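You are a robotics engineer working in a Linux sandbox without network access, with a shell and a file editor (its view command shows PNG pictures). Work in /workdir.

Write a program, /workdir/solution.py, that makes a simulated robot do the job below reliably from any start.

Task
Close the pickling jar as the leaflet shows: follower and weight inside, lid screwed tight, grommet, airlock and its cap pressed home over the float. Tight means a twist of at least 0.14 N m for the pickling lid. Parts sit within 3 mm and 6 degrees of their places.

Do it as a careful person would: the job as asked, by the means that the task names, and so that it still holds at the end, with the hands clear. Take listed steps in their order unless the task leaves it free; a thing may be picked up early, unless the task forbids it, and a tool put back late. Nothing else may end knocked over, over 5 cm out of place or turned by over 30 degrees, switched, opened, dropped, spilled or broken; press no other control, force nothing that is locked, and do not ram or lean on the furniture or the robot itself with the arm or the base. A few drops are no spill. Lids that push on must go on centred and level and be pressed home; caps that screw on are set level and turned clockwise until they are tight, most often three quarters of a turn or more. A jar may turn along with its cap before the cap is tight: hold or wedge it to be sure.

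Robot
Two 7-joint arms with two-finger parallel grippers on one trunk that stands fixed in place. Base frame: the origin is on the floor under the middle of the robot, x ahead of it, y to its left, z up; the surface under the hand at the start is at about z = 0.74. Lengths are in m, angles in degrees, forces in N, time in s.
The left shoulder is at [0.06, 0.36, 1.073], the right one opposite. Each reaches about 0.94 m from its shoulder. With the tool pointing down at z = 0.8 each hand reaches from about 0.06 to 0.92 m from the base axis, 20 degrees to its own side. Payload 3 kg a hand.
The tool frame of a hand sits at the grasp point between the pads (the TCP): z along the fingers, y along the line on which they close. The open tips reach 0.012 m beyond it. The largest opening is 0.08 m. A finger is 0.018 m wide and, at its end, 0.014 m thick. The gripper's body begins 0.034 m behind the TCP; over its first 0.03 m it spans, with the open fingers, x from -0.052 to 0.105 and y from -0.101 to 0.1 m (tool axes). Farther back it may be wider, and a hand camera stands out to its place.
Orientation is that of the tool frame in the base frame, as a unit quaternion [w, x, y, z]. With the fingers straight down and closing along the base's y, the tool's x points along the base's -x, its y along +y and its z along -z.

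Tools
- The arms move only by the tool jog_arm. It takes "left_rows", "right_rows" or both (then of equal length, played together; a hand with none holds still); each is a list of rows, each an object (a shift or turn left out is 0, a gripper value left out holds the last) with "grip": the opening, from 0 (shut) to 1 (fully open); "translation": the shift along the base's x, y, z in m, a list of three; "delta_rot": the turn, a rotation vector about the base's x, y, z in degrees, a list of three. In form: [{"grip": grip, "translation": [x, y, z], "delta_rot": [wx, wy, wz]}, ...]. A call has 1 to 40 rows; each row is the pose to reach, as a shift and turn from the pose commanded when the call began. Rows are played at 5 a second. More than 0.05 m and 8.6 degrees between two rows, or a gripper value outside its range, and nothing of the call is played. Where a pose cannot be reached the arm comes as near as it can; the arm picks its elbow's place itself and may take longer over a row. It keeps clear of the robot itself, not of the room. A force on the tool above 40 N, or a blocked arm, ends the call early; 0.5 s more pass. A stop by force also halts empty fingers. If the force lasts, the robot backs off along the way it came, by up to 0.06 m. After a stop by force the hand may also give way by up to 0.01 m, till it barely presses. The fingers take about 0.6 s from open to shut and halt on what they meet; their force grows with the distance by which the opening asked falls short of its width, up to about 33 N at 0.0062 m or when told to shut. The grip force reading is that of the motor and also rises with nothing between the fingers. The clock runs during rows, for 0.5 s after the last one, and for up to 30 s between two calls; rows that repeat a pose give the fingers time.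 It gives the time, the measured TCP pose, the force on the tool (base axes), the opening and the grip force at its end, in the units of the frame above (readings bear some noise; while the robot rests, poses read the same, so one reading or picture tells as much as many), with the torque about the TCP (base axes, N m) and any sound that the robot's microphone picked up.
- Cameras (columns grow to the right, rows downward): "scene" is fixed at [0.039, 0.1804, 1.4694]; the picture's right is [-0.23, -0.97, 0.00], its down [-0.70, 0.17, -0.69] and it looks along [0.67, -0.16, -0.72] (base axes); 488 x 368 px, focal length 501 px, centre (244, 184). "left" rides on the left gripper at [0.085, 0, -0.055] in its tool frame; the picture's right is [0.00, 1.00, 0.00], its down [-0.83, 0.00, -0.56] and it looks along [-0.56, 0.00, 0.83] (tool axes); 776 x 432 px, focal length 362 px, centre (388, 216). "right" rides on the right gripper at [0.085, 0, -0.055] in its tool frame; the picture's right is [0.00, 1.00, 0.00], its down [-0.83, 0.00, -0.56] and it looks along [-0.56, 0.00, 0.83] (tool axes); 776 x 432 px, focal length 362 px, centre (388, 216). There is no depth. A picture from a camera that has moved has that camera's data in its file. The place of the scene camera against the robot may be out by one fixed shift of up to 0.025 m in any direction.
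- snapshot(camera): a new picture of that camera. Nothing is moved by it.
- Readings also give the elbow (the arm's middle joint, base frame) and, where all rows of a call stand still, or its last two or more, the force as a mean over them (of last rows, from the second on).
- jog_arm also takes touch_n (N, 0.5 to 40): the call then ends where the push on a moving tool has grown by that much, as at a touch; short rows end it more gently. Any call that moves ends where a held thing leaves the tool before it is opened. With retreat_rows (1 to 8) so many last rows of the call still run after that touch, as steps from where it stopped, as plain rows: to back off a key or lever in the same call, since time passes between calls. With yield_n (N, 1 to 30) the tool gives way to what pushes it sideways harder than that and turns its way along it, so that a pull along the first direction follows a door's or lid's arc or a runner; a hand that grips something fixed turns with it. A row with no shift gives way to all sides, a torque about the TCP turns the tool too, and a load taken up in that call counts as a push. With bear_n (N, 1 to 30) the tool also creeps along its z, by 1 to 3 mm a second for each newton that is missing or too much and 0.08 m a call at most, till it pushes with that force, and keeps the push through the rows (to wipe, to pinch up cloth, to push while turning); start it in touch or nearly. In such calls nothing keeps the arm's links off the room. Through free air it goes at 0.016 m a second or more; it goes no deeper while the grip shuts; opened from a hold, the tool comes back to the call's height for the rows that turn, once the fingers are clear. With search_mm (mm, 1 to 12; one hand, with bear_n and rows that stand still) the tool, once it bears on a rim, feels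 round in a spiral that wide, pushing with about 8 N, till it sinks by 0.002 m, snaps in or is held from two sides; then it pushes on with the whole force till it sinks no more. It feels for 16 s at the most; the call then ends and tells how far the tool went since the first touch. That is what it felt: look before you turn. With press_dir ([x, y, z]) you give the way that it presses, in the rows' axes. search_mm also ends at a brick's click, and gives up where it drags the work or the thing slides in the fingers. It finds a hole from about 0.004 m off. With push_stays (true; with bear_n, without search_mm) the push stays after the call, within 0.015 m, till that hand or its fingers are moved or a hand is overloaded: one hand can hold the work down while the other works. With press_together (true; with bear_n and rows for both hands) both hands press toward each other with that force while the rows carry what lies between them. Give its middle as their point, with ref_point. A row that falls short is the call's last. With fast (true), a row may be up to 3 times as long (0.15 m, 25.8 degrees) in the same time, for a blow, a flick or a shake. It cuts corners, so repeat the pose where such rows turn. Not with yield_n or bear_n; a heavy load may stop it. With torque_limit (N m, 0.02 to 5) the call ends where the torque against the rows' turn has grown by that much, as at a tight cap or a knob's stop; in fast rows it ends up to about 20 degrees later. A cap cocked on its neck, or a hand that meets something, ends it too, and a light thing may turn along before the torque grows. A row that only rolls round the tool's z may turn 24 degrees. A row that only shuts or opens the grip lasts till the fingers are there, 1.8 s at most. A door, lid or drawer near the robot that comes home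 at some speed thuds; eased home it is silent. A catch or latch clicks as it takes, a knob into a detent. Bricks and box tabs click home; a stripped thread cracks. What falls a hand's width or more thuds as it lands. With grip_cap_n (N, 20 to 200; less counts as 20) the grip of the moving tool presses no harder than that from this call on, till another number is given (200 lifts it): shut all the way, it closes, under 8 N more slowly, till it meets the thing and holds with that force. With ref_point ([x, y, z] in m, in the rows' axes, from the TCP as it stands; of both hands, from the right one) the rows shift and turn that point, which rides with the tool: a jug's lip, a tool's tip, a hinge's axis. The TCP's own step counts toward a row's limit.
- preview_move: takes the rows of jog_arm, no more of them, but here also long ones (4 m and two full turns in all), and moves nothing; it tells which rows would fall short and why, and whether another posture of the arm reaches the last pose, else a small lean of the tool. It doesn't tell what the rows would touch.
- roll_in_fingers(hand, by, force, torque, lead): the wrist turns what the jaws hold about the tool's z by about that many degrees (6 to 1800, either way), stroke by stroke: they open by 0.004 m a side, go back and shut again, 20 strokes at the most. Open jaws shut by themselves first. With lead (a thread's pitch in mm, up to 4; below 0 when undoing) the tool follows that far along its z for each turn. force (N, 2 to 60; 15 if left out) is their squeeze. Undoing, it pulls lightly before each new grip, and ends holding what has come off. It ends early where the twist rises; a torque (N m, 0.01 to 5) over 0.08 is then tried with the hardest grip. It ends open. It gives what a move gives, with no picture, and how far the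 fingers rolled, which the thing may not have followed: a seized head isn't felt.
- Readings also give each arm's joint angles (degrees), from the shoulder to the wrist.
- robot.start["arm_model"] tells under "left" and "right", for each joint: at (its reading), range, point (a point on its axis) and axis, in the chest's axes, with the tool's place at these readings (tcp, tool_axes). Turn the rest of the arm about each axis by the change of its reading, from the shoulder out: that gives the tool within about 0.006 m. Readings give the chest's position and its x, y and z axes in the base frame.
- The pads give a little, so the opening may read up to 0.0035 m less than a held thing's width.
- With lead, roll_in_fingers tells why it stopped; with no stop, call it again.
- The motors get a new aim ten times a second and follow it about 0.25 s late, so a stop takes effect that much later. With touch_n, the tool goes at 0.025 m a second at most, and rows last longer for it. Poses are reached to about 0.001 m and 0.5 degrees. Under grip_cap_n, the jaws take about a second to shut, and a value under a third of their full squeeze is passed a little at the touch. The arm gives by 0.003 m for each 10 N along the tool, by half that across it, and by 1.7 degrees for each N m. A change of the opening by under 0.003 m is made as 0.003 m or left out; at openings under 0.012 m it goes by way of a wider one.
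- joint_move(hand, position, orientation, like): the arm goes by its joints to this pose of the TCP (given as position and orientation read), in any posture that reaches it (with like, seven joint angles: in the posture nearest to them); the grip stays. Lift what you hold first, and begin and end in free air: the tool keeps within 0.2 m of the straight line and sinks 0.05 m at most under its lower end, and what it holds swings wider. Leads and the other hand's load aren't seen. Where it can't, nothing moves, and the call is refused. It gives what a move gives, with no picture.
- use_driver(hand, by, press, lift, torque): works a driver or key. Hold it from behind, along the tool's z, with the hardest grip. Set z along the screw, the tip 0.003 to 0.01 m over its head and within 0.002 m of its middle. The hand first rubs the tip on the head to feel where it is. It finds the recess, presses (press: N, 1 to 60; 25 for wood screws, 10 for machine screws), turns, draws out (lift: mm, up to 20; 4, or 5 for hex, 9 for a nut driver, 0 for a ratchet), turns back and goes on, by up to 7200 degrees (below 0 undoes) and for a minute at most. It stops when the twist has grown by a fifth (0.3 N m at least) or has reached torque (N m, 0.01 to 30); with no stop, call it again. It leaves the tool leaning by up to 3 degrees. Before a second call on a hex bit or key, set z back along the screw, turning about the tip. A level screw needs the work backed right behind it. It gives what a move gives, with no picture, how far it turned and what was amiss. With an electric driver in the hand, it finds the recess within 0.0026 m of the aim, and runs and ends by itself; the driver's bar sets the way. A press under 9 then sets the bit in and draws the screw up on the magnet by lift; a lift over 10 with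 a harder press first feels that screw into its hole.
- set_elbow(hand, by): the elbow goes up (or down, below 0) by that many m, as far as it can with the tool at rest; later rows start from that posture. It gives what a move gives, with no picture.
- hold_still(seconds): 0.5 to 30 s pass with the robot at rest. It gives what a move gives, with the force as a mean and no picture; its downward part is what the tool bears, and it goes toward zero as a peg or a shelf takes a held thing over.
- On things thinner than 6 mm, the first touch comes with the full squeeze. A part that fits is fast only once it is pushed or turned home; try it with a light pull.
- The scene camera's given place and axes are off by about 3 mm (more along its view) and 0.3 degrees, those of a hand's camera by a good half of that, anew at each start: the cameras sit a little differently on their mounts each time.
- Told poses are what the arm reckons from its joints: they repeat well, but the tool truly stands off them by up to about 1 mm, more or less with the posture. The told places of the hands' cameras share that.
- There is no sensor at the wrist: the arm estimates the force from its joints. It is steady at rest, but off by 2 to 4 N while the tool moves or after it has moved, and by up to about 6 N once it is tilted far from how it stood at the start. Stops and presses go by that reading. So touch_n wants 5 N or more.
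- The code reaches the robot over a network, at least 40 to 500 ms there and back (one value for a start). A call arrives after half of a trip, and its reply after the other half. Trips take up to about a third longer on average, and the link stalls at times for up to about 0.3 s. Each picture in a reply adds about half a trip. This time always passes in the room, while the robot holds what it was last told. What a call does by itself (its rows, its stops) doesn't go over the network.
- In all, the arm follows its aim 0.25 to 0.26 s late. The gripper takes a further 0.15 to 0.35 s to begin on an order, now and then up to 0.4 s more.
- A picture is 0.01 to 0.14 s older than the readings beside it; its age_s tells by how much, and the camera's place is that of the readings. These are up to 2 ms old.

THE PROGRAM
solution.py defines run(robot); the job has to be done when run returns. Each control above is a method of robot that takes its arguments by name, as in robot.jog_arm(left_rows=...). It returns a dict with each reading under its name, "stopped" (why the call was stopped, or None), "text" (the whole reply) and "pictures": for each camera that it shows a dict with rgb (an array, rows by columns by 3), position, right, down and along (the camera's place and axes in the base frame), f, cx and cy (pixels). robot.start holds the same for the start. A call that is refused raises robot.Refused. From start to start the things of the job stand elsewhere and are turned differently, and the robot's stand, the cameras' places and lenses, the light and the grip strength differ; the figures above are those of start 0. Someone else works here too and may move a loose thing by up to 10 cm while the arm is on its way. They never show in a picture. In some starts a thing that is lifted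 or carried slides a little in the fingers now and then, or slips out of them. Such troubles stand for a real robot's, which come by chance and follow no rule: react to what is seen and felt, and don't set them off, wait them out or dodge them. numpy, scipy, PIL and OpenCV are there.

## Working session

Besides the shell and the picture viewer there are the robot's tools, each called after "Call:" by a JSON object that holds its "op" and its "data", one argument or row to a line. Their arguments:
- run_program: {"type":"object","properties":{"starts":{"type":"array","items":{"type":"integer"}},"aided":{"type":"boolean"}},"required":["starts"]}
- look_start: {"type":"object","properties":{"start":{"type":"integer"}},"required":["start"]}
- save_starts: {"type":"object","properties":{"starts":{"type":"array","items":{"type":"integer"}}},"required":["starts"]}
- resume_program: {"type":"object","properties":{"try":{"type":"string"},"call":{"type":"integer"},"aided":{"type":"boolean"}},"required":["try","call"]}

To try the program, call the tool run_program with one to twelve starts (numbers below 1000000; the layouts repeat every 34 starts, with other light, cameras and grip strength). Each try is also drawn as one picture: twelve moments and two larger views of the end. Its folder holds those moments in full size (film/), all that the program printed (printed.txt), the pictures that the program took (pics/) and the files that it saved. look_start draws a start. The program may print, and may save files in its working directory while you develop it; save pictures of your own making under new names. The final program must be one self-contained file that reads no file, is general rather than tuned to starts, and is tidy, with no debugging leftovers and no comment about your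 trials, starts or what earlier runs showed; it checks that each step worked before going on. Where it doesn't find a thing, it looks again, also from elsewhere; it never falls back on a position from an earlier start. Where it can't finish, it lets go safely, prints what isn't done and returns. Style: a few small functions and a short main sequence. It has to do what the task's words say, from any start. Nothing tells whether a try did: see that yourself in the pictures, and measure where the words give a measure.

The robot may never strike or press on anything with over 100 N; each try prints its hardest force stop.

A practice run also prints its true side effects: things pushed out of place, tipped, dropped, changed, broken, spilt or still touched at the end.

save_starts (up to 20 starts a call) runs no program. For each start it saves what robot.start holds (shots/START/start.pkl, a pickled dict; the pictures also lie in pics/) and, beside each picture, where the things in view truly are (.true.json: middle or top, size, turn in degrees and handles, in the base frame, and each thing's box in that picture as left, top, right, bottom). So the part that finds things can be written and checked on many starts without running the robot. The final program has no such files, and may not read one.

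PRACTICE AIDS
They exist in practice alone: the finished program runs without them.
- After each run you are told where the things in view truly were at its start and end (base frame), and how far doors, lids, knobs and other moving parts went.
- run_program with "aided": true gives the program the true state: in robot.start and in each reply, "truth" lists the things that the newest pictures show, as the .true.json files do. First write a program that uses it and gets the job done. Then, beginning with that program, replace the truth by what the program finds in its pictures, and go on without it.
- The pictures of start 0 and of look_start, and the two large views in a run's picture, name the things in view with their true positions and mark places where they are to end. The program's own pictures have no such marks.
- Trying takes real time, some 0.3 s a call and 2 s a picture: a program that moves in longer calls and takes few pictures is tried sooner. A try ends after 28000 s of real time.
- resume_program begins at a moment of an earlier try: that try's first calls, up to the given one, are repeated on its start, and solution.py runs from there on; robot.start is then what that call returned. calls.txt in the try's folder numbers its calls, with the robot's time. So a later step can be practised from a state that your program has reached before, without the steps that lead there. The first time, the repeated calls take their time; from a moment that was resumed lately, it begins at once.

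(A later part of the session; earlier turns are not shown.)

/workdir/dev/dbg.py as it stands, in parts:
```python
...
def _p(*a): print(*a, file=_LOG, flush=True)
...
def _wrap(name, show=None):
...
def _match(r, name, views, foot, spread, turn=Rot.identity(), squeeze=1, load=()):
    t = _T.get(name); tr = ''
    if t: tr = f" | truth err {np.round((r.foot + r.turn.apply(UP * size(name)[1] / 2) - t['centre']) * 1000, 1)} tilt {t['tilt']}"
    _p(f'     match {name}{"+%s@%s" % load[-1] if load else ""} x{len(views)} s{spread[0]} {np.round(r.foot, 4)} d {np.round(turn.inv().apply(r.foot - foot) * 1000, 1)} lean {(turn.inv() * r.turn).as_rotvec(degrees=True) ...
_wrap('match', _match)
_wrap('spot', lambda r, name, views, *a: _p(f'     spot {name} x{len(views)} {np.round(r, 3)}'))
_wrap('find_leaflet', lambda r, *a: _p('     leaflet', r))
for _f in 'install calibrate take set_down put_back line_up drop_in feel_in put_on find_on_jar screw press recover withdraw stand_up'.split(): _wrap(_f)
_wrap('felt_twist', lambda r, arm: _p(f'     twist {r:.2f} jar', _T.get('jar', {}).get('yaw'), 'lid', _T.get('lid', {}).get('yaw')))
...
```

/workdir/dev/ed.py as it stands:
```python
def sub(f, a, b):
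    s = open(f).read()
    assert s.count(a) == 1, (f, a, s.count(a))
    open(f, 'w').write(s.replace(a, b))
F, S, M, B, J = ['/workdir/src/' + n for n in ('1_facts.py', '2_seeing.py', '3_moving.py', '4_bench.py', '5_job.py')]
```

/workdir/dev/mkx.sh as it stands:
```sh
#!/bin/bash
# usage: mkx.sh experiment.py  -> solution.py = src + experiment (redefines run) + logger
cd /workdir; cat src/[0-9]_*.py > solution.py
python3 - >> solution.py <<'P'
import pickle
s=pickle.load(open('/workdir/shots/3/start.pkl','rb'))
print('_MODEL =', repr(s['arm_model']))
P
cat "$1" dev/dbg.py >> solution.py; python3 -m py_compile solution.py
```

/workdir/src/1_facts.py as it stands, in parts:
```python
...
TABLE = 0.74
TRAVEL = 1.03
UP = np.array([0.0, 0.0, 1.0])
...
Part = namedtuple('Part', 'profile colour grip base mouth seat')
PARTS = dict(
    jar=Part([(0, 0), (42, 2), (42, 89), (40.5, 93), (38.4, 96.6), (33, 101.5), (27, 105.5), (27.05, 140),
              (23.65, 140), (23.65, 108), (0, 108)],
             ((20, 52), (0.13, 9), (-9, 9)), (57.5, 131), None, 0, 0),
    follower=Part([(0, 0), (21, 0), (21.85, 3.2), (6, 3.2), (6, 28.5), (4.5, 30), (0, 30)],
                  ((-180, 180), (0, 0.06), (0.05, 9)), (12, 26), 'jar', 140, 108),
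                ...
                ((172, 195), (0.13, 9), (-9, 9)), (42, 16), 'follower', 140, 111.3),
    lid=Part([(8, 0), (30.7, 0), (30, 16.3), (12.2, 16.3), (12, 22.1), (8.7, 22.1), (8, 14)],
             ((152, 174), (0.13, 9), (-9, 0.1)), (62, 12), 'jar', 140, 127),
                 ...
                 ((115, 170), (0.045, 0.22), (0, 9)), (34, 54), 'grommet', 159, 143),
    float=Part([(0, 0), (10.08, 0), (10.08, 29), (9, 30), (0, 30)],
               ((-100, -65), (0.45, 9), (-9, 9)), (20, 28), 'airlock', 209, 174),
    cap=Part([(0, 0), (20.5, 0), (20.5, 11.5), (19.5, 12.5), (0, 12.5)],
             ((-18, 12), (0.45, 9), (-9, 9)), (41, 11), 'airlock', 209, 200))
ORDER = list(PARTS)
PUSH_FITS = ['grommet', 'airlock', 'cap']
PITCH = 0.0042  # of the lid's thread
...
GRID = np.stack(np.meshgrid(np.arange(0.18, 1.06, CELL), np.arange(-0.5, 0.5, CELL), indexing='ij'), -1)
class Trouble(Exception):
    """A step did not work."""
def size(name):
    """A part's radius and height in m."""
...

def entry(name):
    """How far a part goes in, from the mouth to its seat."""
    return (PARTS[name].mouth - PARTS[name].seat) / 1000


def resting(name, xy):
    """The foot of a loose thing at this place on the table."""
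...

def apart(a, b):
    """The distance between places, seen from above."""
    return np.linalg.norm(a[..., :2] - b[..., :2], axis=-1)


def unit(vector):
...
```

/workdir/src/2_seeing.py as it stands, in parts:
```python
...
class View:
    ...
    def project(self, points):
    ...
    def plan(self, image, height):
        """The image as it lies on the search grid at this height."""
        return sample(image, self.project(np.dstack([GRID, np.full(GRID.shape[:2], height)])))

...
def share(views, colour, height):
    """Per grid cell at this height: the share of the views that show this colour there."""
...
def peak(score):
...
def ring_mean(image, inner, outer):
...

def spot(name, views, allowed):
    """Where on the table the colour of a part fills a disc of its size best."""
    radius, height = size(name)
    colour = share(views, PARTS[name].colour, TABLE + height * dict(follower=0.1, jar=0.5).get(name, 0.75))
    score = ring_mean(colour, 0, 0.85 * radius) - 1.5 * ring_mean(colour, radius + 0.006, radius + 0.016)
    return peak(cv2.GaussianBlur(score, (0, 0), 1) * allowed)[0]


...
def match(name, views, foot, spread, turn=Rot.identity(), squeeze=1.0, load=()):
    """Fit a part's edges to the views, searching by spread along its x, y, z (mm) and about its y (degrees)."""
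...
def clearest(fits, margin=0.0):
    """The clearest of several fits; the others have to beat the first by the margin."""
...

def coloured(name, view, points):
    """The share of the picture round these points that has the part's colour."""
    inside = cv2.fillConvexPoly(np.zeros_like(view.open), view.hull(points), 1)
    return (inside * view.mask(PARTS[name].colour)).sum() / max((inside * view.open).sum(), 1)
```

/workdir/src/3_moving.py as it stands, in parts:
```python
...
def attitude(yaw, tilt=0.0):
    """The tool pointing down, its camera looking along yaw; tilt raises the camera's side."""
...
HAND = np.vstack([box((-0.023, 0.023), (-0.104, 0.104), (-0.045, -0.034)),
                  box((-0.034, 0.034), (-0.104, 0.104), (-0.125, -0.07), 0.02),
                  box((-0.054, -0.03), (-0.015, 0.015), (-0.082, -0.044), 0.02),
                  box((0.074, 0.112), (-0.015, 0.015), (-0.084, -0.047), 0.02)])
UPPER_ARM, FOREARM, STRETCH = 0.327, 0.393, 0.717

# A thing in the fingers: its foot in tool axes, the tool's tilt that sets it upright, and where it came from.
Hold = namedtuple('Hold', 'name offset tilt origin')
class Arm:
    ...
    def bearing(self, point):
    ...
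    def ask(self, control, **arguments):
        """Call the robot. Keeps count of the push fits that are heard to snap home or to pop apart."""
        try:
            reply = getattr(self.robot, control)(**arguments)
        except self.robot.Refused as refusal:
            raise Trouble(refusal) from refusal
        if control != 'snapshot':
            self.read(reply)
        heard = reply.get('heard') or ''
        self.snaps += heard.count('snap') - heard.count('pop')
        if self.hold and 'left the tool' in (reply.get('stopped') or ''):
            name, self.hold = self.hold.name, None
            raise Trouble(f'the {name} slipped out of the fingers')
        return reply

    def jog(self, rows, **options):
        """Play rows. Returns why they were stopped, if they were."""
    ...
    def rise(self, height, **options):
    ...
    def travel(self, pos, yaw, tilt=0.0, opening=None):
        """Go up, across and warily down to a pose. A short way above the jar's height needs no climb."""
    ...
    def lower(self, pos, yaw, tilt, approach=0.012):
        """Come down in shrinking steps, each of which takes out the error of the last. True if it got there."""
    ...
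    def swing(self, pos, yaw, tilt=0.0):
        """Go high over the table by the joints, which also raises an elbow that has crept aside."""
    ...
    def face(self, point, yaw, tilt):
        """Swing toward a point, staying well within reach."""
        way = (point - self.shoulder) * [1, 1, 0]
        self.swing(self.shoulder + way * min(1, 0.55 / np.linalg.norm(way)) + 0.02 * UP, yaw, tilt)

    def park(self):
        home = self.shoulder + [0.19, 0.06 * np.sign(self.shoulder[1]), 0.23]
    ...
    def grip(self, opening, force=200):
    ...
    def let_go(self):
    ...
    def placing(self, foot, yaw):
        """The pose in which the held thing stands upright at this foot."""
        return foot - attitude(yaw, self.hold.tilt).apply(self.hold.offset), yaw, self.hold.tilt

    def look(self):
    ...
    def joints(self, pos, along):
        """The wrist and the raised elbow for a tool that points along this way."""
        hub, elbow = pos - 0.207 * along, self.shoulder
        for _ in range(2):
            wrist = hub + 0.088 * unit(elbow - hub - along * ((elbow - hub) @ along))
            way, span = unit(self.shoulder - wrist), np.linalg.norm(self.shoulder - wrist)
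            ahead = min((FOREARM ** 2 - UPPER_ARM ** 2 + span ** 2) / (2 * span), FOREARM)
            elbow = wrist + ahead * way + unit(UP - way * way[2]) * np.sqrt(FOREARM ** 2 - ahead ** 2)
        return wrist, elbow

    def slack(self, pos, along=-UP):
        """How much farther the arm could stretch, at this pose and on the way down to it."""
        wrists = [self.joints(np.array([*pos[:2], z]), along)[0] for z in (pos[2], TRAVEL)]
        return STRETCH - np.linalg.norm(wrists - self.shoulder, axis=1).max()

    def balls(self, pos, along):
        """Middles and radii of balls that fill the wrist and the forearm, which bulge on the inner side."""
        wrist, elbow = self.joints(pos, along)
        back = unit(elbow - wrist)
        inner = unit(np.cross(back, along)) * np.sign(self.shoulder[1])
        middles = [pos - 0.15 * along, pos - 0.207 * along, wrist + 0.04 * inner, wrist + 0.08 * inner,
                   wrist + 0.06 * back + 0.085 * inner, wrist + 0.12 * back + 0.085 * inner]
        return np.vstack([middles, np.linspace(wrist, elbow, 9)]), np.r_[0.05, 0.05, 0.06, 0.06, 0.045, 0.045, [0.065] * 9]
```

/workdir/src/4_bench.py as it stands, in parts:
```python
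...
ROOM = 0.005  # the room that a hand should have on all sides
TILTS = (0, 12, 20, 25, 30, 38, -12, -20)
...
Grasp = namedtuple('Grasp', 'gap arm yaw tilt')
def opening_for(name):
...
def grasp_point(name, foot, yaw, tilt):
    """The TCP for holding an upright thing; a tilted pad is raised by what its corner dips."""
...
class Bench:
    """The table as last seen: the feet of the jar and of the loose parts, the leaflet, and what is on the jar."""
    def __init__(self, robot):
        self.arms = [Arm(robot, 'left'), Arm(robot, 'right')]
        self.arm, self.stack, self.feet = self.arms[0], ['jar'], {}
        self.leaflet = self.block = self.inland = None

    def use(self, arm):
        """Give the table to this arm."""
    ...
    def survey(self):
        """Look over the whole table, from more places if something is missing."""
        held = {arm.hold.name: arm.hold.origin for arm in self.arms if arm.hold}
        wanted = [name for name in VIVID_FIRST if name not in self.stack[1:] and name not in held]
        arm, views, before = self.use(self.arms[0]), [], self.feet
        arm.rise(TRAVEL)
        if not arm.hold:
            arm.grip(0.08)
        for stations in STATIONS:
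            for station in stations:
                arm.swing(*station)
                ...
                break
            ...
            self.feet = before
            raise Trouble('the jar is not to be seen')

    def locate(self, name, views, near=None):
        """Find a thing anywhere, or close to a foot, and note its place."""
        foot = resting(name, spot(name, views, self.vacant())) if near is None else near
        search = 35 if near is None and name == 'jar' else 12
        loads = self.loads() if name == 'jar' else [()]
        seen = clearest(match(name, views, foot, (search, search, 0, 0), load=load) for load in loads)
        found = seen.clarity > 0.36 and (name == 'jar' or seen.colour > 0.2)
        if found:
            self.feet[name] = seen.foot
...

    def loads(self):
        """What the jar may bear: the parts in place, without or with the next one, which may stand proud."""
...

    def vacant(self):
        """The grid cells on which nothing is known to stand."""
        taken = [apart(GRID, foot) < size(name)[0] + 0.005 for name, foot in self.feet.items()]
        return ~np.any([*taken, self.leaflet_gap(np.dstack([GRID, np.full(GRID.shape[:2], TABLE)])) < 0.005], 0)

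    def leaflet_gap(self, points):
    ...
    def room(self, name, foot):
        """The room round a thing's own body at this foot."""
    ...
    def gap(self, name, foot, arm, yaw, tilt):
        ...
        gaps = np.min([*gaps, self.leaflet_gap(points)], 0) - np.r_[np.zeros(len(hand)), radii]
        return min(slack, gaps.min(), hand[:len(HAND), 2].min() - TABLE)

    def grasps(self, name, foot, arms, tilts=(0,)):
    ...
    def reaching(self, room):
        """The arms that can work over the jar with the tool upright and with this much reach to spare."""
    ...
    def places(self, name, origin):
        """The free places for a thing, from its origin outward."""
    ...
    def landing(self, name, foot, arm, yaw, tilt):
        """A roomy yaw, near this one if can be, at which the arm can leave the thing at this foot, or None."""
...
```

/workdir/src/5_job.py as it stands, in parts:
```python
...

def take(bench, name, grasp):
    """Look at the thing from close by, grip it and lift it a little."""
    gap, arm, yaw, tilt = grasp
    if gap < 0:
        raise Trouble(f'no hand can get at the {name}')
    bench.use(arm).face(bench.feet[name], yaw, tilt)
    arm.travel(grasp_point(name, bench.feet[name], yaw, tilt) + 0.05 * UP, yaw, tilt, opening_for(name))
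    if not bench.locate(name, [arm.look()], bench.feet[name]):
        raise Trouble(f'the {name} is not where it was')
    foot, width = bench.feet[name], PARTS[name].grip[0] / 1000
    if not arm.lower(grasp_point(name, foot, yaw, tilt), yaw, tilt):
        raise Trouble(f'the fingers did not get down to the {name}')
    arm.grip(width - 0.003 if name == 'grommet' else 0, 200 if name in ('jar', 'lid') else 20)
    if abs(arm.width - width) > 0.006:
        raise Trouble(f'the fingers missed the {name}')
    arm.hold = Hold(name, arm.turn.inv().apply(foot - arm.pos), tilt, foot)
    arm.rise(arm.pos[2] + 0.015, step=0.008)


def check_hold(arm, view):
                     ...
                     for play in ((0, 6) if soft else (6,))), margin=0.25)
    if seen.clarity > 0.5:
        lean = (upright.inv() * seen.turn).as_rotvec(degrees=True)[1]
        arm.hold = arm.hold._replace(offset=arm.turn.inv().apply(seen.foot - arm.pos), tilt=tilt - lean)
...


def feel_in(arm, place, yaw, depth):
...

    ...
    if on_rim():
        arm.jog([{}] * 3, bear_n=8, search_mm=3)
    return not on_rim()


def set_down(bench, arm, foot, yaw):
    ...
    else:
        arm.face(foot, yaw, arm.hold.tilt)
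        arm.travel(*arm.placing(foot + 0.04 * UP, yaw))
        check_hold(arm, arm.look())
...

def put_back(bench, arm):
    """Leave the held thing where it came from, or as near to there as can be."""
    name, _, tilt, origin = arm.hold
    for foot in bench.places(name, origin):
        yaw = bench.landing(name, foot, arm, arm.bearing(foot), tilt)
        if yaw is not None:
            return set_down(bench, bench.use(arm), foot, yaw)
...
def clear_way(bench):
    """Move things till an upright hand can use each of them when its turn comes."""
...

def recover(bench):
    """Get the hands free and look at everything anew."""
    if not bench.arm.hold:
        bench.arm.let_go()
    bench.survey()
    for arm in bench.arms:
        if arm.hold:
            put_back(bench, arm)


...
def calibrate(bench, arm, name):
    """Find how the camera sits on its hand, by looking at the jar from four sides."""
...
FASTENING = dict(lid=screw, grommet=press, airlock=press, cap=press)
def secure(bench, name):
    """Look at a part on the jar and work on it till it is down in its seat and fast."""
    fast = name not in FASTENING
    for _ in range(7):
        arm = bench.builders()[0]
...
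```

View /workdir/v/a.png

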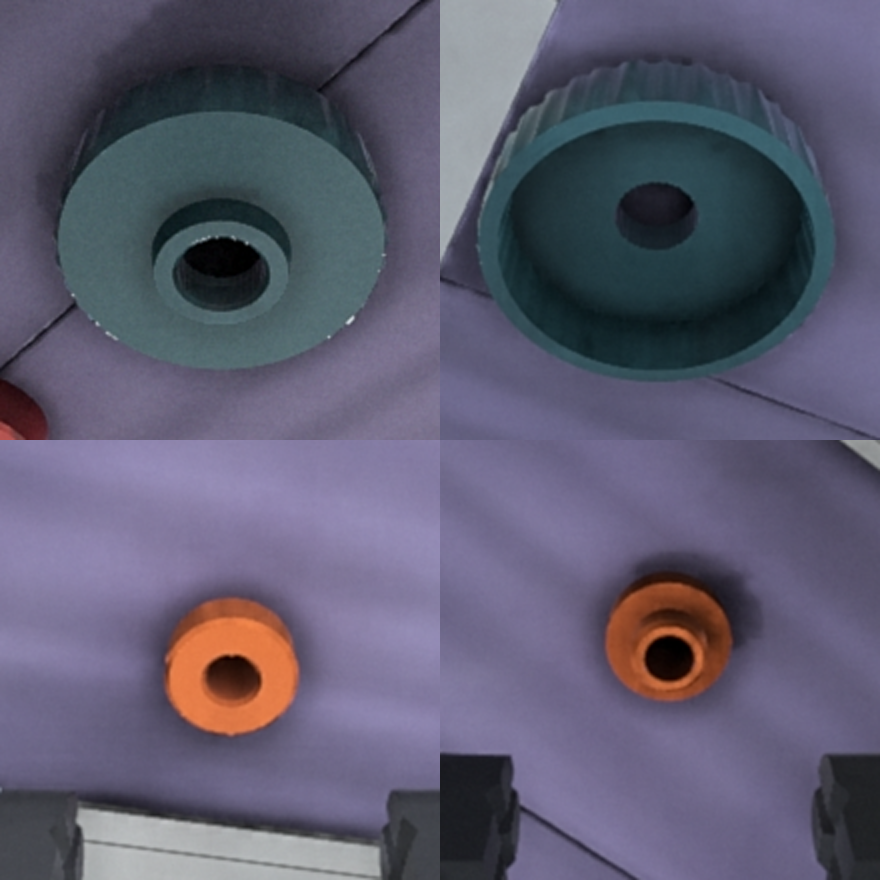

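```bash
cd /workdir && rm -rf src_040 && cp -r src src_040 && PYTHONPATH=dev python3 - <<'P'
from ed import *
# facts
sub(F,"PUSH_FITS = [","""LEANS = dict(follower=[123], weight=[90], lid=[90, 180], grommet=[54, 90, 180], airlock=[90, 180], float=[90, 180],
             cap=[90, 180])  # the angles from upright at which a fallen part comes to rest
PUSH_FITS = [""")
sub(F,"lid=Part([(8, 0), (30.7, 0), (30, 16.3), (12.2, 16.3), (12, 22.1), (8.7, 22.1), (8, 14)],","lid=Part([(27.5, 0), (30.7, 0), (30, 16.3), (12.2, 16.3), (12, 22.1), (8.7, 22.1), (8, 13), (27.5, 13)],")
sub(F,"float=Part([(0, 0), (10.08, 0), (10.08, 29), (9, 30), (0, 30)],","float=Part([(8, 0), (10.08, 0), (10.08, 29), (9, 30), (0, 30), (0, 28), (8, 28)],")
sub(F,"cap=Part([(0, 0), (20.5, 0), (20.5, 11.5), (19.5, 12.5), (0, 12.5)],","cap=Part([(17.3, 0), (20.5, 0), (20.5, 11.5), (19.5, 12.5), (0, 12.5), (0, 9), (17.3, 9)],")
sub(F,'''def entry(name):''','''def underside(name, lean):
    """How far a part reaches below its foot when it leans by this angle."""
    return np.max(np.array(PARTS[name].profile) @ [abs(np.sin(np.radians(lean))), -np.cos(np.radians(lean))]) / 1000


def entry(name):''')
sub(F,'''def apart(a, b):''','''def level(height):
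    """The search grid as points at this height."""
    return np.dstack([GRID, np.full(GRID.shape[:2], height)])


def apart(a, b):''')
# seeing
sub(S,"self.project(np.dstack([GRID, np.full(GRID.shape[:2], height)]))","self.project(level(height))")
sub(S,'''def spot(name, views, allowed):
    """Where on the table the colour of a part fills a disc of its size best."""
    radius, height = size(name)
    colour = share(views, PARTS[name].colour, TABLE + height * dict(follower=0.1, jar=0.5).get(name, 0.75))
    score = ring_mean(colour, 0, 0.85 * radius) - 1.5 * ring_mean(colour, radius + 0.006, radius + 0.016)
    return peak(cv2.GaussianBlur(score, (0, 0), 1) * allowed)[0]
''','''def spot(name, views, height, allowed):
    """Where at this height the colour of a part fills a disc of its size best, and how well."""
    radius, colour = size(name)[0], share(views, PARTS[name].colour, height)
    score = ring_mean(colour, 0, 0.85 * radius) - 1.5 * ring_mean(colour, radius + 0.006, radius + 0.016)
    return peak(cv2.GaussianBlur(score, (0, 0), 1) * allowed)
''')
sub(S,'''def coloured(name, view, points):''','''def match_fallen(name, views, middle):
    """Fit a part that stands or lies round this point in any of the ways that it can."""
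    turns = [Rot.from_euler('yz', [lean, heading], degrees=True)
             for lean in [0, *LEANS[name]] for heading in range(0, 360 if lean % 180 else 1, 15)]
    return clearest(match(name, views, middle - turn.apply(UP * size(name)[1] / 2), (7, 7, 9, 0), turn)
                    for turn in turns)


def coloured(name, view, points):''')
# moving
sub(M,'''        way = (point - self.shoulder) * [1, 1, 0]
        self.swing(self.shoulder + way * min(1, 0.55 / np.linalg.norm(way)) + 0.02 * UP, yaw, tilt)
''','''        way = (point - self.shoulder) * [1, 1, 0]
        hub = self.shoulder + way * min(1, 0.55 / np.linalg.norm(way)) + (HUB + 0.02) * UP
        self.swing(hub + attitude(yaw, tilt).apply(HUB * UP), yaw, tilt)
''')
sub(M,"UPPER_ARM, FOREARM, STRETCH = 0.327, 0.393, 0.717\n","UPPER_ARM, FOREARM, STRETCH = 0.327, 0.393, 0.717\nHUB = 0.207  # from the TCP back to the wrist's last joint\n")
sub(M,"hub, elbow = pos - 0.207 * along, self.shoulder","hub, elbow = pos - HUB * along, self.shoulder")
sub(M,"pos - 0.207 * along, wrist + 0.04","pos - HUB * along, wrist + 0.04")
sub(M,'''        """The pose in which the held thing stands upright at this foot."""
        return foot - attitude(yaw, self.hold.tilt).apply(self.hold.offset), yaw, self.hold.tilt
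''','''        """The pose in which the held thing stands at this foot, as upright as the hand can tilt over a table."""
        name, offset, upright, _ = self.hold
        for tilt in np.linspace(upright, 0, 100):
            pos = UP * underside(name, upright - tilt) - attitude(yaw, tilt).apply(offset)
            if pos[2] + attitude(yaw, tilt).apply(HAND)[:, 2].min() > 0.002:
                break
        return foot + pos, yaw, tilt
''')
sub(M,'''        """How much farther the arm could stretch, at this pose and on the way down to it."""
        wrists = [self.joints(np.array([*pos[:2], z]), along)[0] for z in (pos[2], TRAVEL)]
        return STRETCH - np.linalg.norm(wrists - self.shoulder, axis=1).max()
''','''        """How much farther the arm could stretch and the wrist bend back, at this pose and on the way down to it."""
        wrists = [self.joints(np.array([*pos[:2], z]), along)[0] for z in (pos[2], TRAVEL)]
        bend = (pos - HUB * along - wrists[0]) @ unit((pos - self.shoulder) * [1, 1, 0]) + 0.03
        return min(STRETCH - np.linalg.norm(wrists - self.shoulder, axis=1).max(), bend)
''')
sub(M,'''        if self.hold and 'left the tool' in (reply.get('stopped') or ''):''','''        if self.hold and ('left the tool' in (reply.get('stopped') or '') or 'thud' in heard):''')
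# bench
sub(B,"self.leaflet = self.block = self.inland = None","self.leaflet = self.block = self.inland = self.handled = None")
sub(B,'''"""Look over the whole table, from more places if something is missing."""''','''"""Look over the whole table, from more places if something is missing. Returns the views."""''')
sub(B,'''            raise Trouble('the jar is not to be seen')
''','''            raise Trouble('the jar is not to be seen')
        return views
''')
sub(B,'''        foot = resting(name, spot(name, views, self.vacant())) if near is None else near
''','''        height = TABLE + size(name)[1] * dict(follower=0.1, jar=0.5).get(name, 0.75)
        foot = resting(name, spot(name, views, height, self.vacant())[0]) if near is None else near
''')
sub(B,'''        found = seen.clarity > 0.36 and (name == 'jar' or seen.colour > 0.2)
''','''        found = seen.clarity > (0.25 if search > 12 else 0.36) and (name == 'jar' or seen.colour > 0.2)
''')
sub(B,'''    def loads(self):''','''    def seek(self, name, views):
        """The middle of a part that may lie anywhere, also on top of other things."""
        spots = {height: spot(name, views, height, (self.inland > 0) & (self.leaflet_gap(level(height)) > 0.005))
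                 for height in TABLE + np.arange(0.005, 0.22, 0.005)}
        height = max(spots, key=lambda height: spots[height][1])
        return np.r_[spots[height][0], height]

    def loads(self):''')
sub(B,"self.leaflet_gap(np.dstack([GRID, np.full(GRID.shape[:2], TABLE)])) < 0.005]","self.leaflet_gap(level(TABLE)) < 0.005]")
sub(B,"return min(slack, gaps.min(), hand[:len(HAND), 2].min() - TABLE)","return min(slack, gaps.min(), hand[:len(HAND), 2].min() - TABLE, (balls[:, 2] - radii).min() - TABLE)")
# job
sub(J,'''def take(bench, name, grasp):
    """Look at the thing from close by, grip it and lift it a little."""
    gap, arm, yaw, tilt = grasp
    if gap < 0:
        raise Trouble(f'no hand can get at the {name}')
    bench.use(arm).face(bench.feet[name], yaw, tilt)
    arm.travel(grasp_point(name, bench.feet[name], yaw, tilt) + 0.05 * UP, yaw, tilt, opening_for(name))
    if not bench.locate(name, [arm.look()], bench.feet[name]):
        raise Trouble(f'the {name} is not where it was')
    foot, width = bench.feet[name], PARTS[name].grip[0] / 1000
    if not arm.lower(grasp_point(name, foot, yaw, tilt), yaw, tilt):
        raise Trouble(f'the fingers did not get down to the {name}')
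    arm.grip(width - 0.003 if name == 'grommet' else 0, 200 if name in ('jar', 'lid') else 20)
    if abs(arm.width - width) > 0.006:
        raise Trouble(f'the fingers missed the {name}')
    arm.hold = Hold(name, arm.turn.inv().apply(foot - arm.pos), tilt, foot)
    arm.rise(arm.pos[2] + 0.015, step=0.008)
''','''def hover(bench, name, foot, grasp):
    """Bring the open hand over a thing."""
    gap, arm, yaw, tilt = grasp
    if gap < 0:
        raise Trouble(f'no hand can get at the {name}')
    bench.use(arm).face(foot, yaw, tilt)
    arm.travel(grasp_point(name, foot, yaw, tilt) + 0.05 * UP, yaw, tilt, opening_for(name))


def seize(name, foot, grasp):
    """Come down on a thing and grip it."""
    _, arm, yaw, tilt = grasp
    width = PARTS[name].grip[0] / 1000
    if not arm.lower(grasp_point(name, foot, yaw, tilt), yaw, tilt):
        raise Trouble(f'the fingers did not get down to the {name}')
    arm.grip(width - 0.003 if name == 'grommet' else 0, 200 if name in ('jar', 'lid') else 20)
    if abs(arm.width - width) > 0.006:
        raise Trouble(f'the fingers missed the {name}')


def take(bench, name, grasp):
    """Look at the thing from close by, grip it and lift it a little."""
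    arm, bench.handled = grasp.arm, name
    hover(bench, name, bench.feet[name], grasp)
    if not bench.locate(name, [arm.look()], bench.feet[name]):
        raise Trouble(f'the {name} is not where it was')
    foot = bench.feet[name]
    seize(name, foot, grasp)
    arm.hold = Hold(name, arm.turn.inv().apply(foot - arm.pos), grasp.tilt, foot)
    arm.rise(arm.pos[2] + 0.015, step=0.008)
''')
sub(J,'''    if seen.clarity > 0.5:
        lean =''','''    if seen.clarity < 0.4 and seen.colour < 0.05:
        arm.hold = None
        raise Trouble(f'the {name} is no longer in the fingers')
    if seen.clarity > 0.5:
        lean =''')
sub(J,"arm.jog([{}] * 3, bear_n=8, search_mm=3)","arm.jog([{}] * 3, bear_n=8, search_mm=3, press_dir=list(-UP))")
sub(J,'''        arm.face(foot, yaw, arm.hold.tilt)
''','''        arm.face(foot, *arm.placing(foot, yaw)[1:])
''')
sub(J,'''    name, _, tilt, origin = arm.hold
    for foot in bench.places(name, origin):
        yaw = bench.landing(name, foot, arm, arm.bearing(foot), tilt)
''','''    name, _, _, origin = arm.hold
    pos, _, tilt = arm.placing(0 * UP, 0)
    lift = UP * (pos[2] - grasp_point(name, 0 * UP, 0, tilt)[2] + ROOM)
    for foot in bench.places(name, origin):
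        yaw = bench.landing(name, foot + lift, arm, arm.bearing(foot) + arm.sideways, tilt)
''')
sub(J,'''def recover(bench):
    """Get the hands free and look at everything anew."""
    if not bench.arm.hold:
        bench.arm.let_go()
    bench.survey()
    for arm in bench.arms:
        if arm.hold:
            put_back(bench, arm)
''','''# ---------------------------------------------------------------- setting things right

def look_round(bench, name, middle):
    """Pictures of a part from four sides, each from as low as there is room."""
    arm, views = max(bench.arms, key=lambda arm: arm.slack(middle)), []
    for yaw in arm.bearing(middle) + np.linspace(*arm.rolls, 4):
        feet = (middle + UP * height for height in np.arange(0, 0.2, 0.02))
        foot = next((foot for foot in feet if bench.gap(name, foot + 0.04 * UP, arm, yaw, 0) > 2 * ROOM), None)
        if foot is not None:
            hover(bench, name, foot, Grasp(0, arm, yaw, 0))
            views.append(arm.look())
    if len(views) < 2:
        raise Trouble(f'no hand can get at the {name}')
    return views


def take_fallen(bench, name, seen):
    """Grip a fallen part across its axis, with the hand tilted such that it can tip the part far toward upright."""
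    def upright(grasp):
        x, _, z = attitude(grasp.yaw, grasp.tilt).inv().apply(axis)
        return np.degrees(np.arctan2(x, -z))

    def merit(grasp):
        skew = abs(attitude(grasp.yaw).apply([0, 1, 0]) @ axis)
        left = max(upright(grasp) - 55, -25 - upright(grasp), 0)
        return min(grasp.gap, ROOM) + 0.02 * min(grasp.gap, 0.04) - 0.01 * skew ** 2 - 3e-5 * left - 1e-6 * abs(grasp.tilt)

    axis = seen.turn.apply(UP)
    pad = np.maximum(seen.foot + 0.7 * size(name)[1] * axis, [-9, -9, TABLE + 0.011])
    foot = pad - UP * PARTS[name].grip[1] / 1000
    grasp = max(bench.grasps(name, foot, bench.arms, (*TILTS, -25)), key=merit)
    arm = grasp.arm
    hover(bench, name, foot, grasp)
    seize(name, foot, grasp)
    arm.hold = Hold(name, arm.turn.inv().apply(seen.foot - arm.pos) * [1, 0, 1], upright(grasp), resting(name, pad))
    return arm


def take_if_fallen(bench, name, views):
    """Look closely at a part. Unless it stands on the table or over its seat, take it and return the arm."""
    views = look_round(bench, name, bench.seek(name, views))
    seen = match_fallen(name, views, bench.seek(name, views))
    if seen.clarity < 0.4 or seen.colour < 0.2:
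        raise Trouble(f'the {name} is not to be found')
    bench.feet.pop(name, None)
    if seen.turn.apply(UP)[2] > 0.9:
        if seen.foot[2] < resting(name, seen.foot)[2] + 0.005:
            bench.feet[name] = resting(name, seen.foot)
            return None
        if name == ORDER[len(bench.stack)] and apart(seen.foot, bench.feet['jar']) < 0.007:
            return None
    return take_fallen(bench, name, seen)


def recover(bench):
    """Get the hands free, look at everything anew, and stand up the part last handled if it has fallen."""
    if not bench.arm.hold:
        bench.arm.let_go()
    for _ in range(6):
        views = bench.survey()
        holder = next((arm for arm in bench.arms if arm.hold), None)
        if not holder and bench.handled not in (None, *bench.stack):
            holder = take_if_fallen(bench, bench.handled, views)
        if not holder:
            return
        put_back(bench, holder)
    raise Trouble(f'the {bench.handled} does not stay upright')
''')
sub(J,'''    fast = name not in FASTENING
''','''    fast, bench.handled = name not in FASTENING, name
''')
sub('dev/dbg.py',"recover withdraw stand_up'","recover withdraw look_round take_fallen take_if_fallen'")
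sub('dev/dbg.py',"_wrap('spot', lambda r, name, views, *a: _p(f'     spot {name} x{len(views)} {np.round(r, 3)}'))\n","""_seek = Bench.seek
def _seek2(b, name, views):
    r = _seek(b, name, views); _p(f'     seek {name} x{len(views)} {np.round(r, 3)} truth', _T.get(name)); return r
Bench.seek = _seek2
_QUIET = [0]
_mf = match_fallen
def match_fallen(name, views, middle):
    _QUIET[0] = 1; r = _mf(name, views, middle); _QUIET[0] = 0
    _p('     fallen', np.round(r.turn.as_euler('YZY', degrees=True) if 0 else r.turn.apply(UP), 2)); _match(r, name, views, middle, (0,), r.turn); return r
""")
sub('dev/dbg.py',"    t = _T.get(name); tr = ''\n","    if _QUIET[0]: return\n    t = _T.get(name); tr = ''\n")
P
cat > dev/x30.py <<'P'

def tip_over(bench, name, passes):
    """Experiment: lay a part down (1 pass) or turn it over (2 passes), blind."""
    grasp = max(bench.grasps(name, bench.feet[name], bench.arms, (-25,)), key=lambda g: min(g.gap, 0.02) - 1e-5 * abs(abs(g.yaw - g.arm.bearing(bench.feet[name])) - 110))
    if grasp.gap < 0.003: _p('SKIP', name); return False
    arm = grasp.arm
    take(bench, name, grasp)
    h = arm.hold
    def pose(hold, foot, yaw, want):
        for tilt in np.arange(want, 0, -1):
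            pos = UP * (underside(name, hold.tilt - tilt) + 0.001) - attitude(yaw, tilt).apply(hold.offset)
            if pos[2] + attitude(yaw, tilt).apply(HAND)[:, 2].min() > 0.002: break
        return foot + pos, yaw, tilt
    pos, _, tilt = pose(h, 0 * UP, 0, 65)
    lift = UP * (pos[2] - grasp_point(name, 0 * UP, 0, tilt)[2] + ROOM)
    for foot in bench.places('lid' if name == 'airlock' else name, h.origin):
        yaw = arm.bearing(foot) + arm.sideways
        if bench.room(name, foot) > 0.035 and bench.gap(name, foot + lift, arm, yaw, tilt) > ROOM and bench.gap(name, foot + lift, arm, yaw, -25) > 0.0: break
    else:
        _p('NO PLACE', name); put_back(bench, arm); return False
    p, yaw, tilt = pose(h, foot, yaw, 65)
    arm.face(foot, yaw, tilt); arm.travel(p + 0.03 * UP, yaw, tilt); arm.lower(p, yaw, tilt)
    _p('TIPPED', name, tilt + 25)
    arm.let_go(); arm.look(); _p('   TRUTH', _T.get(name))
    bench.feet[name] = resting('lid', p)
    if passes == 2:
        t = _T[name]; c = np.array(t['centre']); r, hh = size(name)
        axis = attitude(yaw).apply([-1, 0, 0])
        f = c - axis * hh / 2; pad = np.maximum(c, [-9, -9, TABLE + 0.011]); v = pad - UP * PARTS[name].grip[1] / 1000
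        g = Grasp(1, arm, yaw, -25); hover(bench, name, v, g); seize(name, v, g)
        h = arm.hold = Hold(name, arm.turn.inv().apply(f - arm.pos), -115, foot)
        p, yaw, tilt = pose(h, foot, yaw, 65)
        arm.face(foot, yaw, tilt); arm.travel(p + 0.03 * UP, yaw, tilt); arm.lower(p, yaw, tilt)
        _p('TIPPED', name, tilt + 115)
        arm.let_go(); arm.look(); _p('   TRUTH', _T.get(name))
    return True


def run(robot):
    bench = Bench(robot)
    recover(bench); clear_way(bench)
    for arm in bench.reaching(0): calibrate(bench, arm, 'follower')
    k = int(robot.start['truth'][0]['centre'][0] * 1000) % 2
    for name, passes in [('cap', 2), ('float', 1 + k), ('grommet', 2 - k), ('lid', 2), ('follower', 1), ('airlock', 1)]:
        try:
            _p('==== CASE', name, passes)
            if tip_over(bench, name, passes):
                bench.handled = name
                recover(bench)
                _p('==== RESULT', name, _T.get(name))
        except Trouble as t:
            _p('==== FAILED', name, t, _T.get(name)); bench.handled = None
            try: recover(bench)
            except Trouble: break
P
dev/mkx.sh dev/x30.py
```

```text
(no output)
```

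Call:
{"op": "run_program", "data": {
  "starts": [7,17],
  "aided": true
}}

```text
start 7: the program ran to its end; ended at 754 s after 355 calls; force stops 0; side effects: none; picture: runs/041_start7/film.png
truly, at the start (base frame, m): pickling jar middle [0.52, 0.155, 0.81], turned -144.0 degrees; pickle follower middle [0.454, -0.11, 0.755], turned -134.0 degrees; pickling weight middle [0.706, -0.021, 0.749], turned -45.0 degrees; airlock float middle [0.574, -0.064, 0.755], turned 65.0 degrees; pickling lid middle [0.712, 0.088, 0.751], turned 30.0 degrees; rubber grommet middle [0.389, 0.076, 0.749], turned 146.0 degrees; airlock middle [0.509, 0.024, 0.777], turned -170.0 degrees; airlock cap middle [0.307, 0.115, 0.746], turned -8.0 degrees; pickling jar leaflet middle [0.492, -0.271, 0.873], turned 179.0 degrees
truly, at the end (base frame, m):

start 17: the program ran to its end; ended at 1919 s after 771 calls; force stops 0; side effects: none; picture: runs/041_start17/film.png
truly, at the start (base frame, m): pickling jar middle [0.594, 0.122, 0.81], turned -79.0 degrees; pickle follower middle [0.706, -0.033, 0.755], turned 163.0 degrees; pickling weight middle [0.476, -0.122, 0.749], turned -44.0 degrees; airlock float middle [0.45, -0.031, 0.755], turned -16.0 degrees; pickling lid middle [0.714, 0.122, 0.751], turned -141.0 degrees; rubber grommet middle [0.605, -0.1, 0.749], turned -70.0 degrees; airlock middle [0.364, -0.091, 0.777], turned -144.0 degrees; airlock cap middle [0.447, 0.117, 0.746], turned -124.0 degrees; pickling jar leaflet middle [0.557, -0.294, 0.873], turned -179.0 degrees; drying block middle [0.364, -0.091, 0.75], turned -144.0 degrees
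truly, at the end (base frame, m):
```

```bash
cd /workdir && cat > dev/xs.sh <<'E'
#!/bin/bash
for r in "$@"; do echo "#### $r"; grep -E -A0 "====|TIPPED|TRUTH|SKIP|NO PLACE|^!!|seek|fallen|out of reach" -A1 $r/log.txt | grep -E "====|TIPPED|TRUTH|SKIP|NO PLACE|^!!|seek|fallen \[|match .* s0 .*x[234]|match \w+ x[234] s0|out of reach" | sed -E "s/\{'name': '[a-z ]+', 'centre': (\[[^]]*\]).*'tilt': ([0-9]+).*/\1 tilt \2/; s/ F \[.*out of reach.*/ OUT OF REACH/; s/ +/ /g; s/ d \[[^]]*\] lean [-0-9.]+//" | uniq | cut -c1-150; done
E
chmod +x dev/xs.sh; dev/xs.sh runs/041_start7 runs/041_start17
```

```text
#### runs/041_start7
==== CASE cap 2
TIPPED cap 82
 TRUTH [0.288, 0.083, 0.746] tilt 180
TIPPED cap 165
 TRUTH [0.314, 0.133, 0.746] tilt 180
 seek cap x4 [0.315 0.133 0.75 ] truth [0.314, 0.133, 0.746] tilt 180
 fallen [0. 0. 1.]
 match cap x4 s0 [0.3154 0.133 0.7412] clar 1.42 col 0.90 | truth err [1.4 0. 1.4] tilt 180
==== RESULT cap [0.314, 0.133, 0.746] tilt 180
==== CASE float 1
==== FAILED float the float slipped out of the fingers [0.694, -0.133, 0.755] tilt 179
==== CASE grommet 2
TIPPED grommet 77
 TRUTH [0.389, 0.076, 0.749] tilt 0
==== FAILED grommet the fingers did not get down to the grommet [0.389, 0.076, 0.749] tilt 0
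==== CASE lid 2
TIPPED lid 90
 TRUTH [0.712, 0.088, 0.751] tilt 0
==== FAILED lid the fingers missed the lid [0.712, 0.088, 0.751] tilt 0
==== CASE follower 1
TIPPED follower 85
 TRUTH [0.454, -0.11, 0.755] tilt 0
 seek follower x4 [ 1.038 -0.248 0.885] truth [0.454, -0.11, 0.755] tilt 0
!! TROUBLE look_round no hand can get at the follower
==== FAILED follower no hand can get at the follower [0.454, -0.11, 0.755] tilt 0
==== CASE airlock 1
==== FAILED airlock the airlock slipped out of the fingers [0.509, 0.024, 0.777] tilt 0
#### runs/041_start17
==== CASE cap 2
TIPPED cap 83
 TRUTH [0.427, 0.11, 0.76] tilt 90
==== FAILED cap the cap slipped out of the fingers [0.434, 0.112, 0.747] tilt 179
==== CASE float 1
TIPPED float 78
 TRUTH [0.545, -0.05, 0.75] tilt 90
 seek float x4 [ 0.546 -0.047 0.755] truth [0.545, -0.05, 0.75] tilt 90
 seek float x4 [ 0.546 -0.05 0.755] truth [0.545, -0.05, 0.75] tilt 90
 fallen [-0.5 -0.87 0. ]
 match float x4 s0 [ 0.5533 -0.0361 0.7506] clar 1.04 col 0.90 | truth err [0.8 0.9 0.6] tilt 90
 seek float x4 [ 0.543 -0.053 0.76 ] truth [0.543, -0.054, 0.755] tilt 0
 seek float x4 [ 0.543 -0.053 0.765] truth [0.543, -0.054, 0.755] tilt 0
 fallen [0. 0. 1.]
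 match float x4 s0 [ 0.5439 -0.0538 0.7402] clar 1.58 col 0.81 | truth err [0.9 0.2 0.2] tilt 0
==== RESULT float [0.543, -0.054, 0.755] tilt 0
==== CASE grommet 2
TIPPED grommet 78
 TRUTH [0.49, -0.01, 0.752] tilt 90
TIPPED grommet 165
 TRUTH [0.493, -0.017, 0.749] tilt 180
 seek grommet x4 [ 0.492 -0.017 0.745] truth [0.493, -0.017, 0.749] tilt 180
 fallen [ 0. 0. -1.]
 match grommet x4 s0 [ 0.4922 -0.0166 0.7579] clar 1.34 col 0.87 | truth err [-0.8 0.4 -0.1] tilt 180
 seek grommet x4 [ 0.492 -0.017 0.75 ] truth [0.488, -0.018, 0.75] tilt 54
 seek grommet x4 [ 0.489 -0.017 0.75 ] truth [0.488, -0.018, 0.75] tilt 54
 fallen [0.78 0.21 0.59]
 match grommet x4 s0 [ 0.4809 -0.0197 0.7451] clar 1.22 col 0.87 | truth err [-0. 0.2 0.4] tilt 54
 seek grommet x4 [ 0.489 -0.017 0.75 ] truth [0.489, -0.017, 0.749] tilt 0
 seek grommet x4 [ 0.489 -0.017 0.755] truth [0.489, -0.017, 0.749] tilt 0
 fallen [0. 0. 1.]
 match grommet x4 s0 [ 0.4901 -0.0162 0.7402] clar 1.56 col 0.89 | truth err [1.1 0.8 0.2] tilt 0
==== RESULT grommet [0.489, -0.017, 0.749] tilt 0
==== CASE lid 2
TIPPED lid 90
 TRUTH [0.746, 0.087, 0.771] tilt 90
==== FAILED lid the lid slipped out of the fingers [0.746, 0.087, 0.771] tilt 90
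==== CASE follower 1
TIPPED follower 84
 TRUTH [0.706, -0.033, 0.755] tilt 0
 seek follower x4 [ 0.669 -0.068 0.75 ] truth [0.706, -0.033, 0.755] tilt 0
 seek follower x4 [0.66 0.052 0.82 ] truth [0.706, -0.033, 0.755] tilt 0
 fallen [-0.84 0. -0.54]
 match follower x4 s0 [0.678 0.0572 0.8315] clar 0.06 col 0.25 | truth err [-40.5 90.2 68.3] tilt 0
!! TROUBLE take_if_fallen the follower is not to be found
==== FAILED follower the follower is not to be found [0.706, -0.033, 0.755] tilt 0
==== CASE airlock 1
TIPPED airlock 83
 TRUTH [0.363, -0.091, 0.777] tilt 0
 seek airlock x7 [ 0.321 -0.023 0.77 ] truth [0.363, -0.091, 0.777] tilt 0
 seek airlock x4 [ 0.318 -0.026 0.76 ] truth [0.363, -0.091, 0.777] tilt 0
 fallen [0.71 0.71 0. ]
 match airlock x4 s0 [ 0.2973 -0.0464 0.7565] clar 0.68 col 0.80 | truth err [-42.4 67.9 -20.5] tilt 0
 seek airlock x4 [ 0.363 -0.092 0.805] truth [0.363, -0.091, 0.777] tilt 0
 seek airlock x4 [ 0.363 -0.092 0.8 ] truth [0.363, -0.091, 0.777] tilt 0
 fallen [ 0. 0. -1.]
 match airlock x4 s0 [ 0.3632 -0.0903 0.8249] clar 1.18 col 0.75 | truth err [ 0.2 0.7 14.9] tilt 0
!! TROUBLE take_fallen the fingers did not get down to the airlock
==== FAILED airlock the fingers did not get down to the airlock [0.363, -0.091, 0.777] tilt 0
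```

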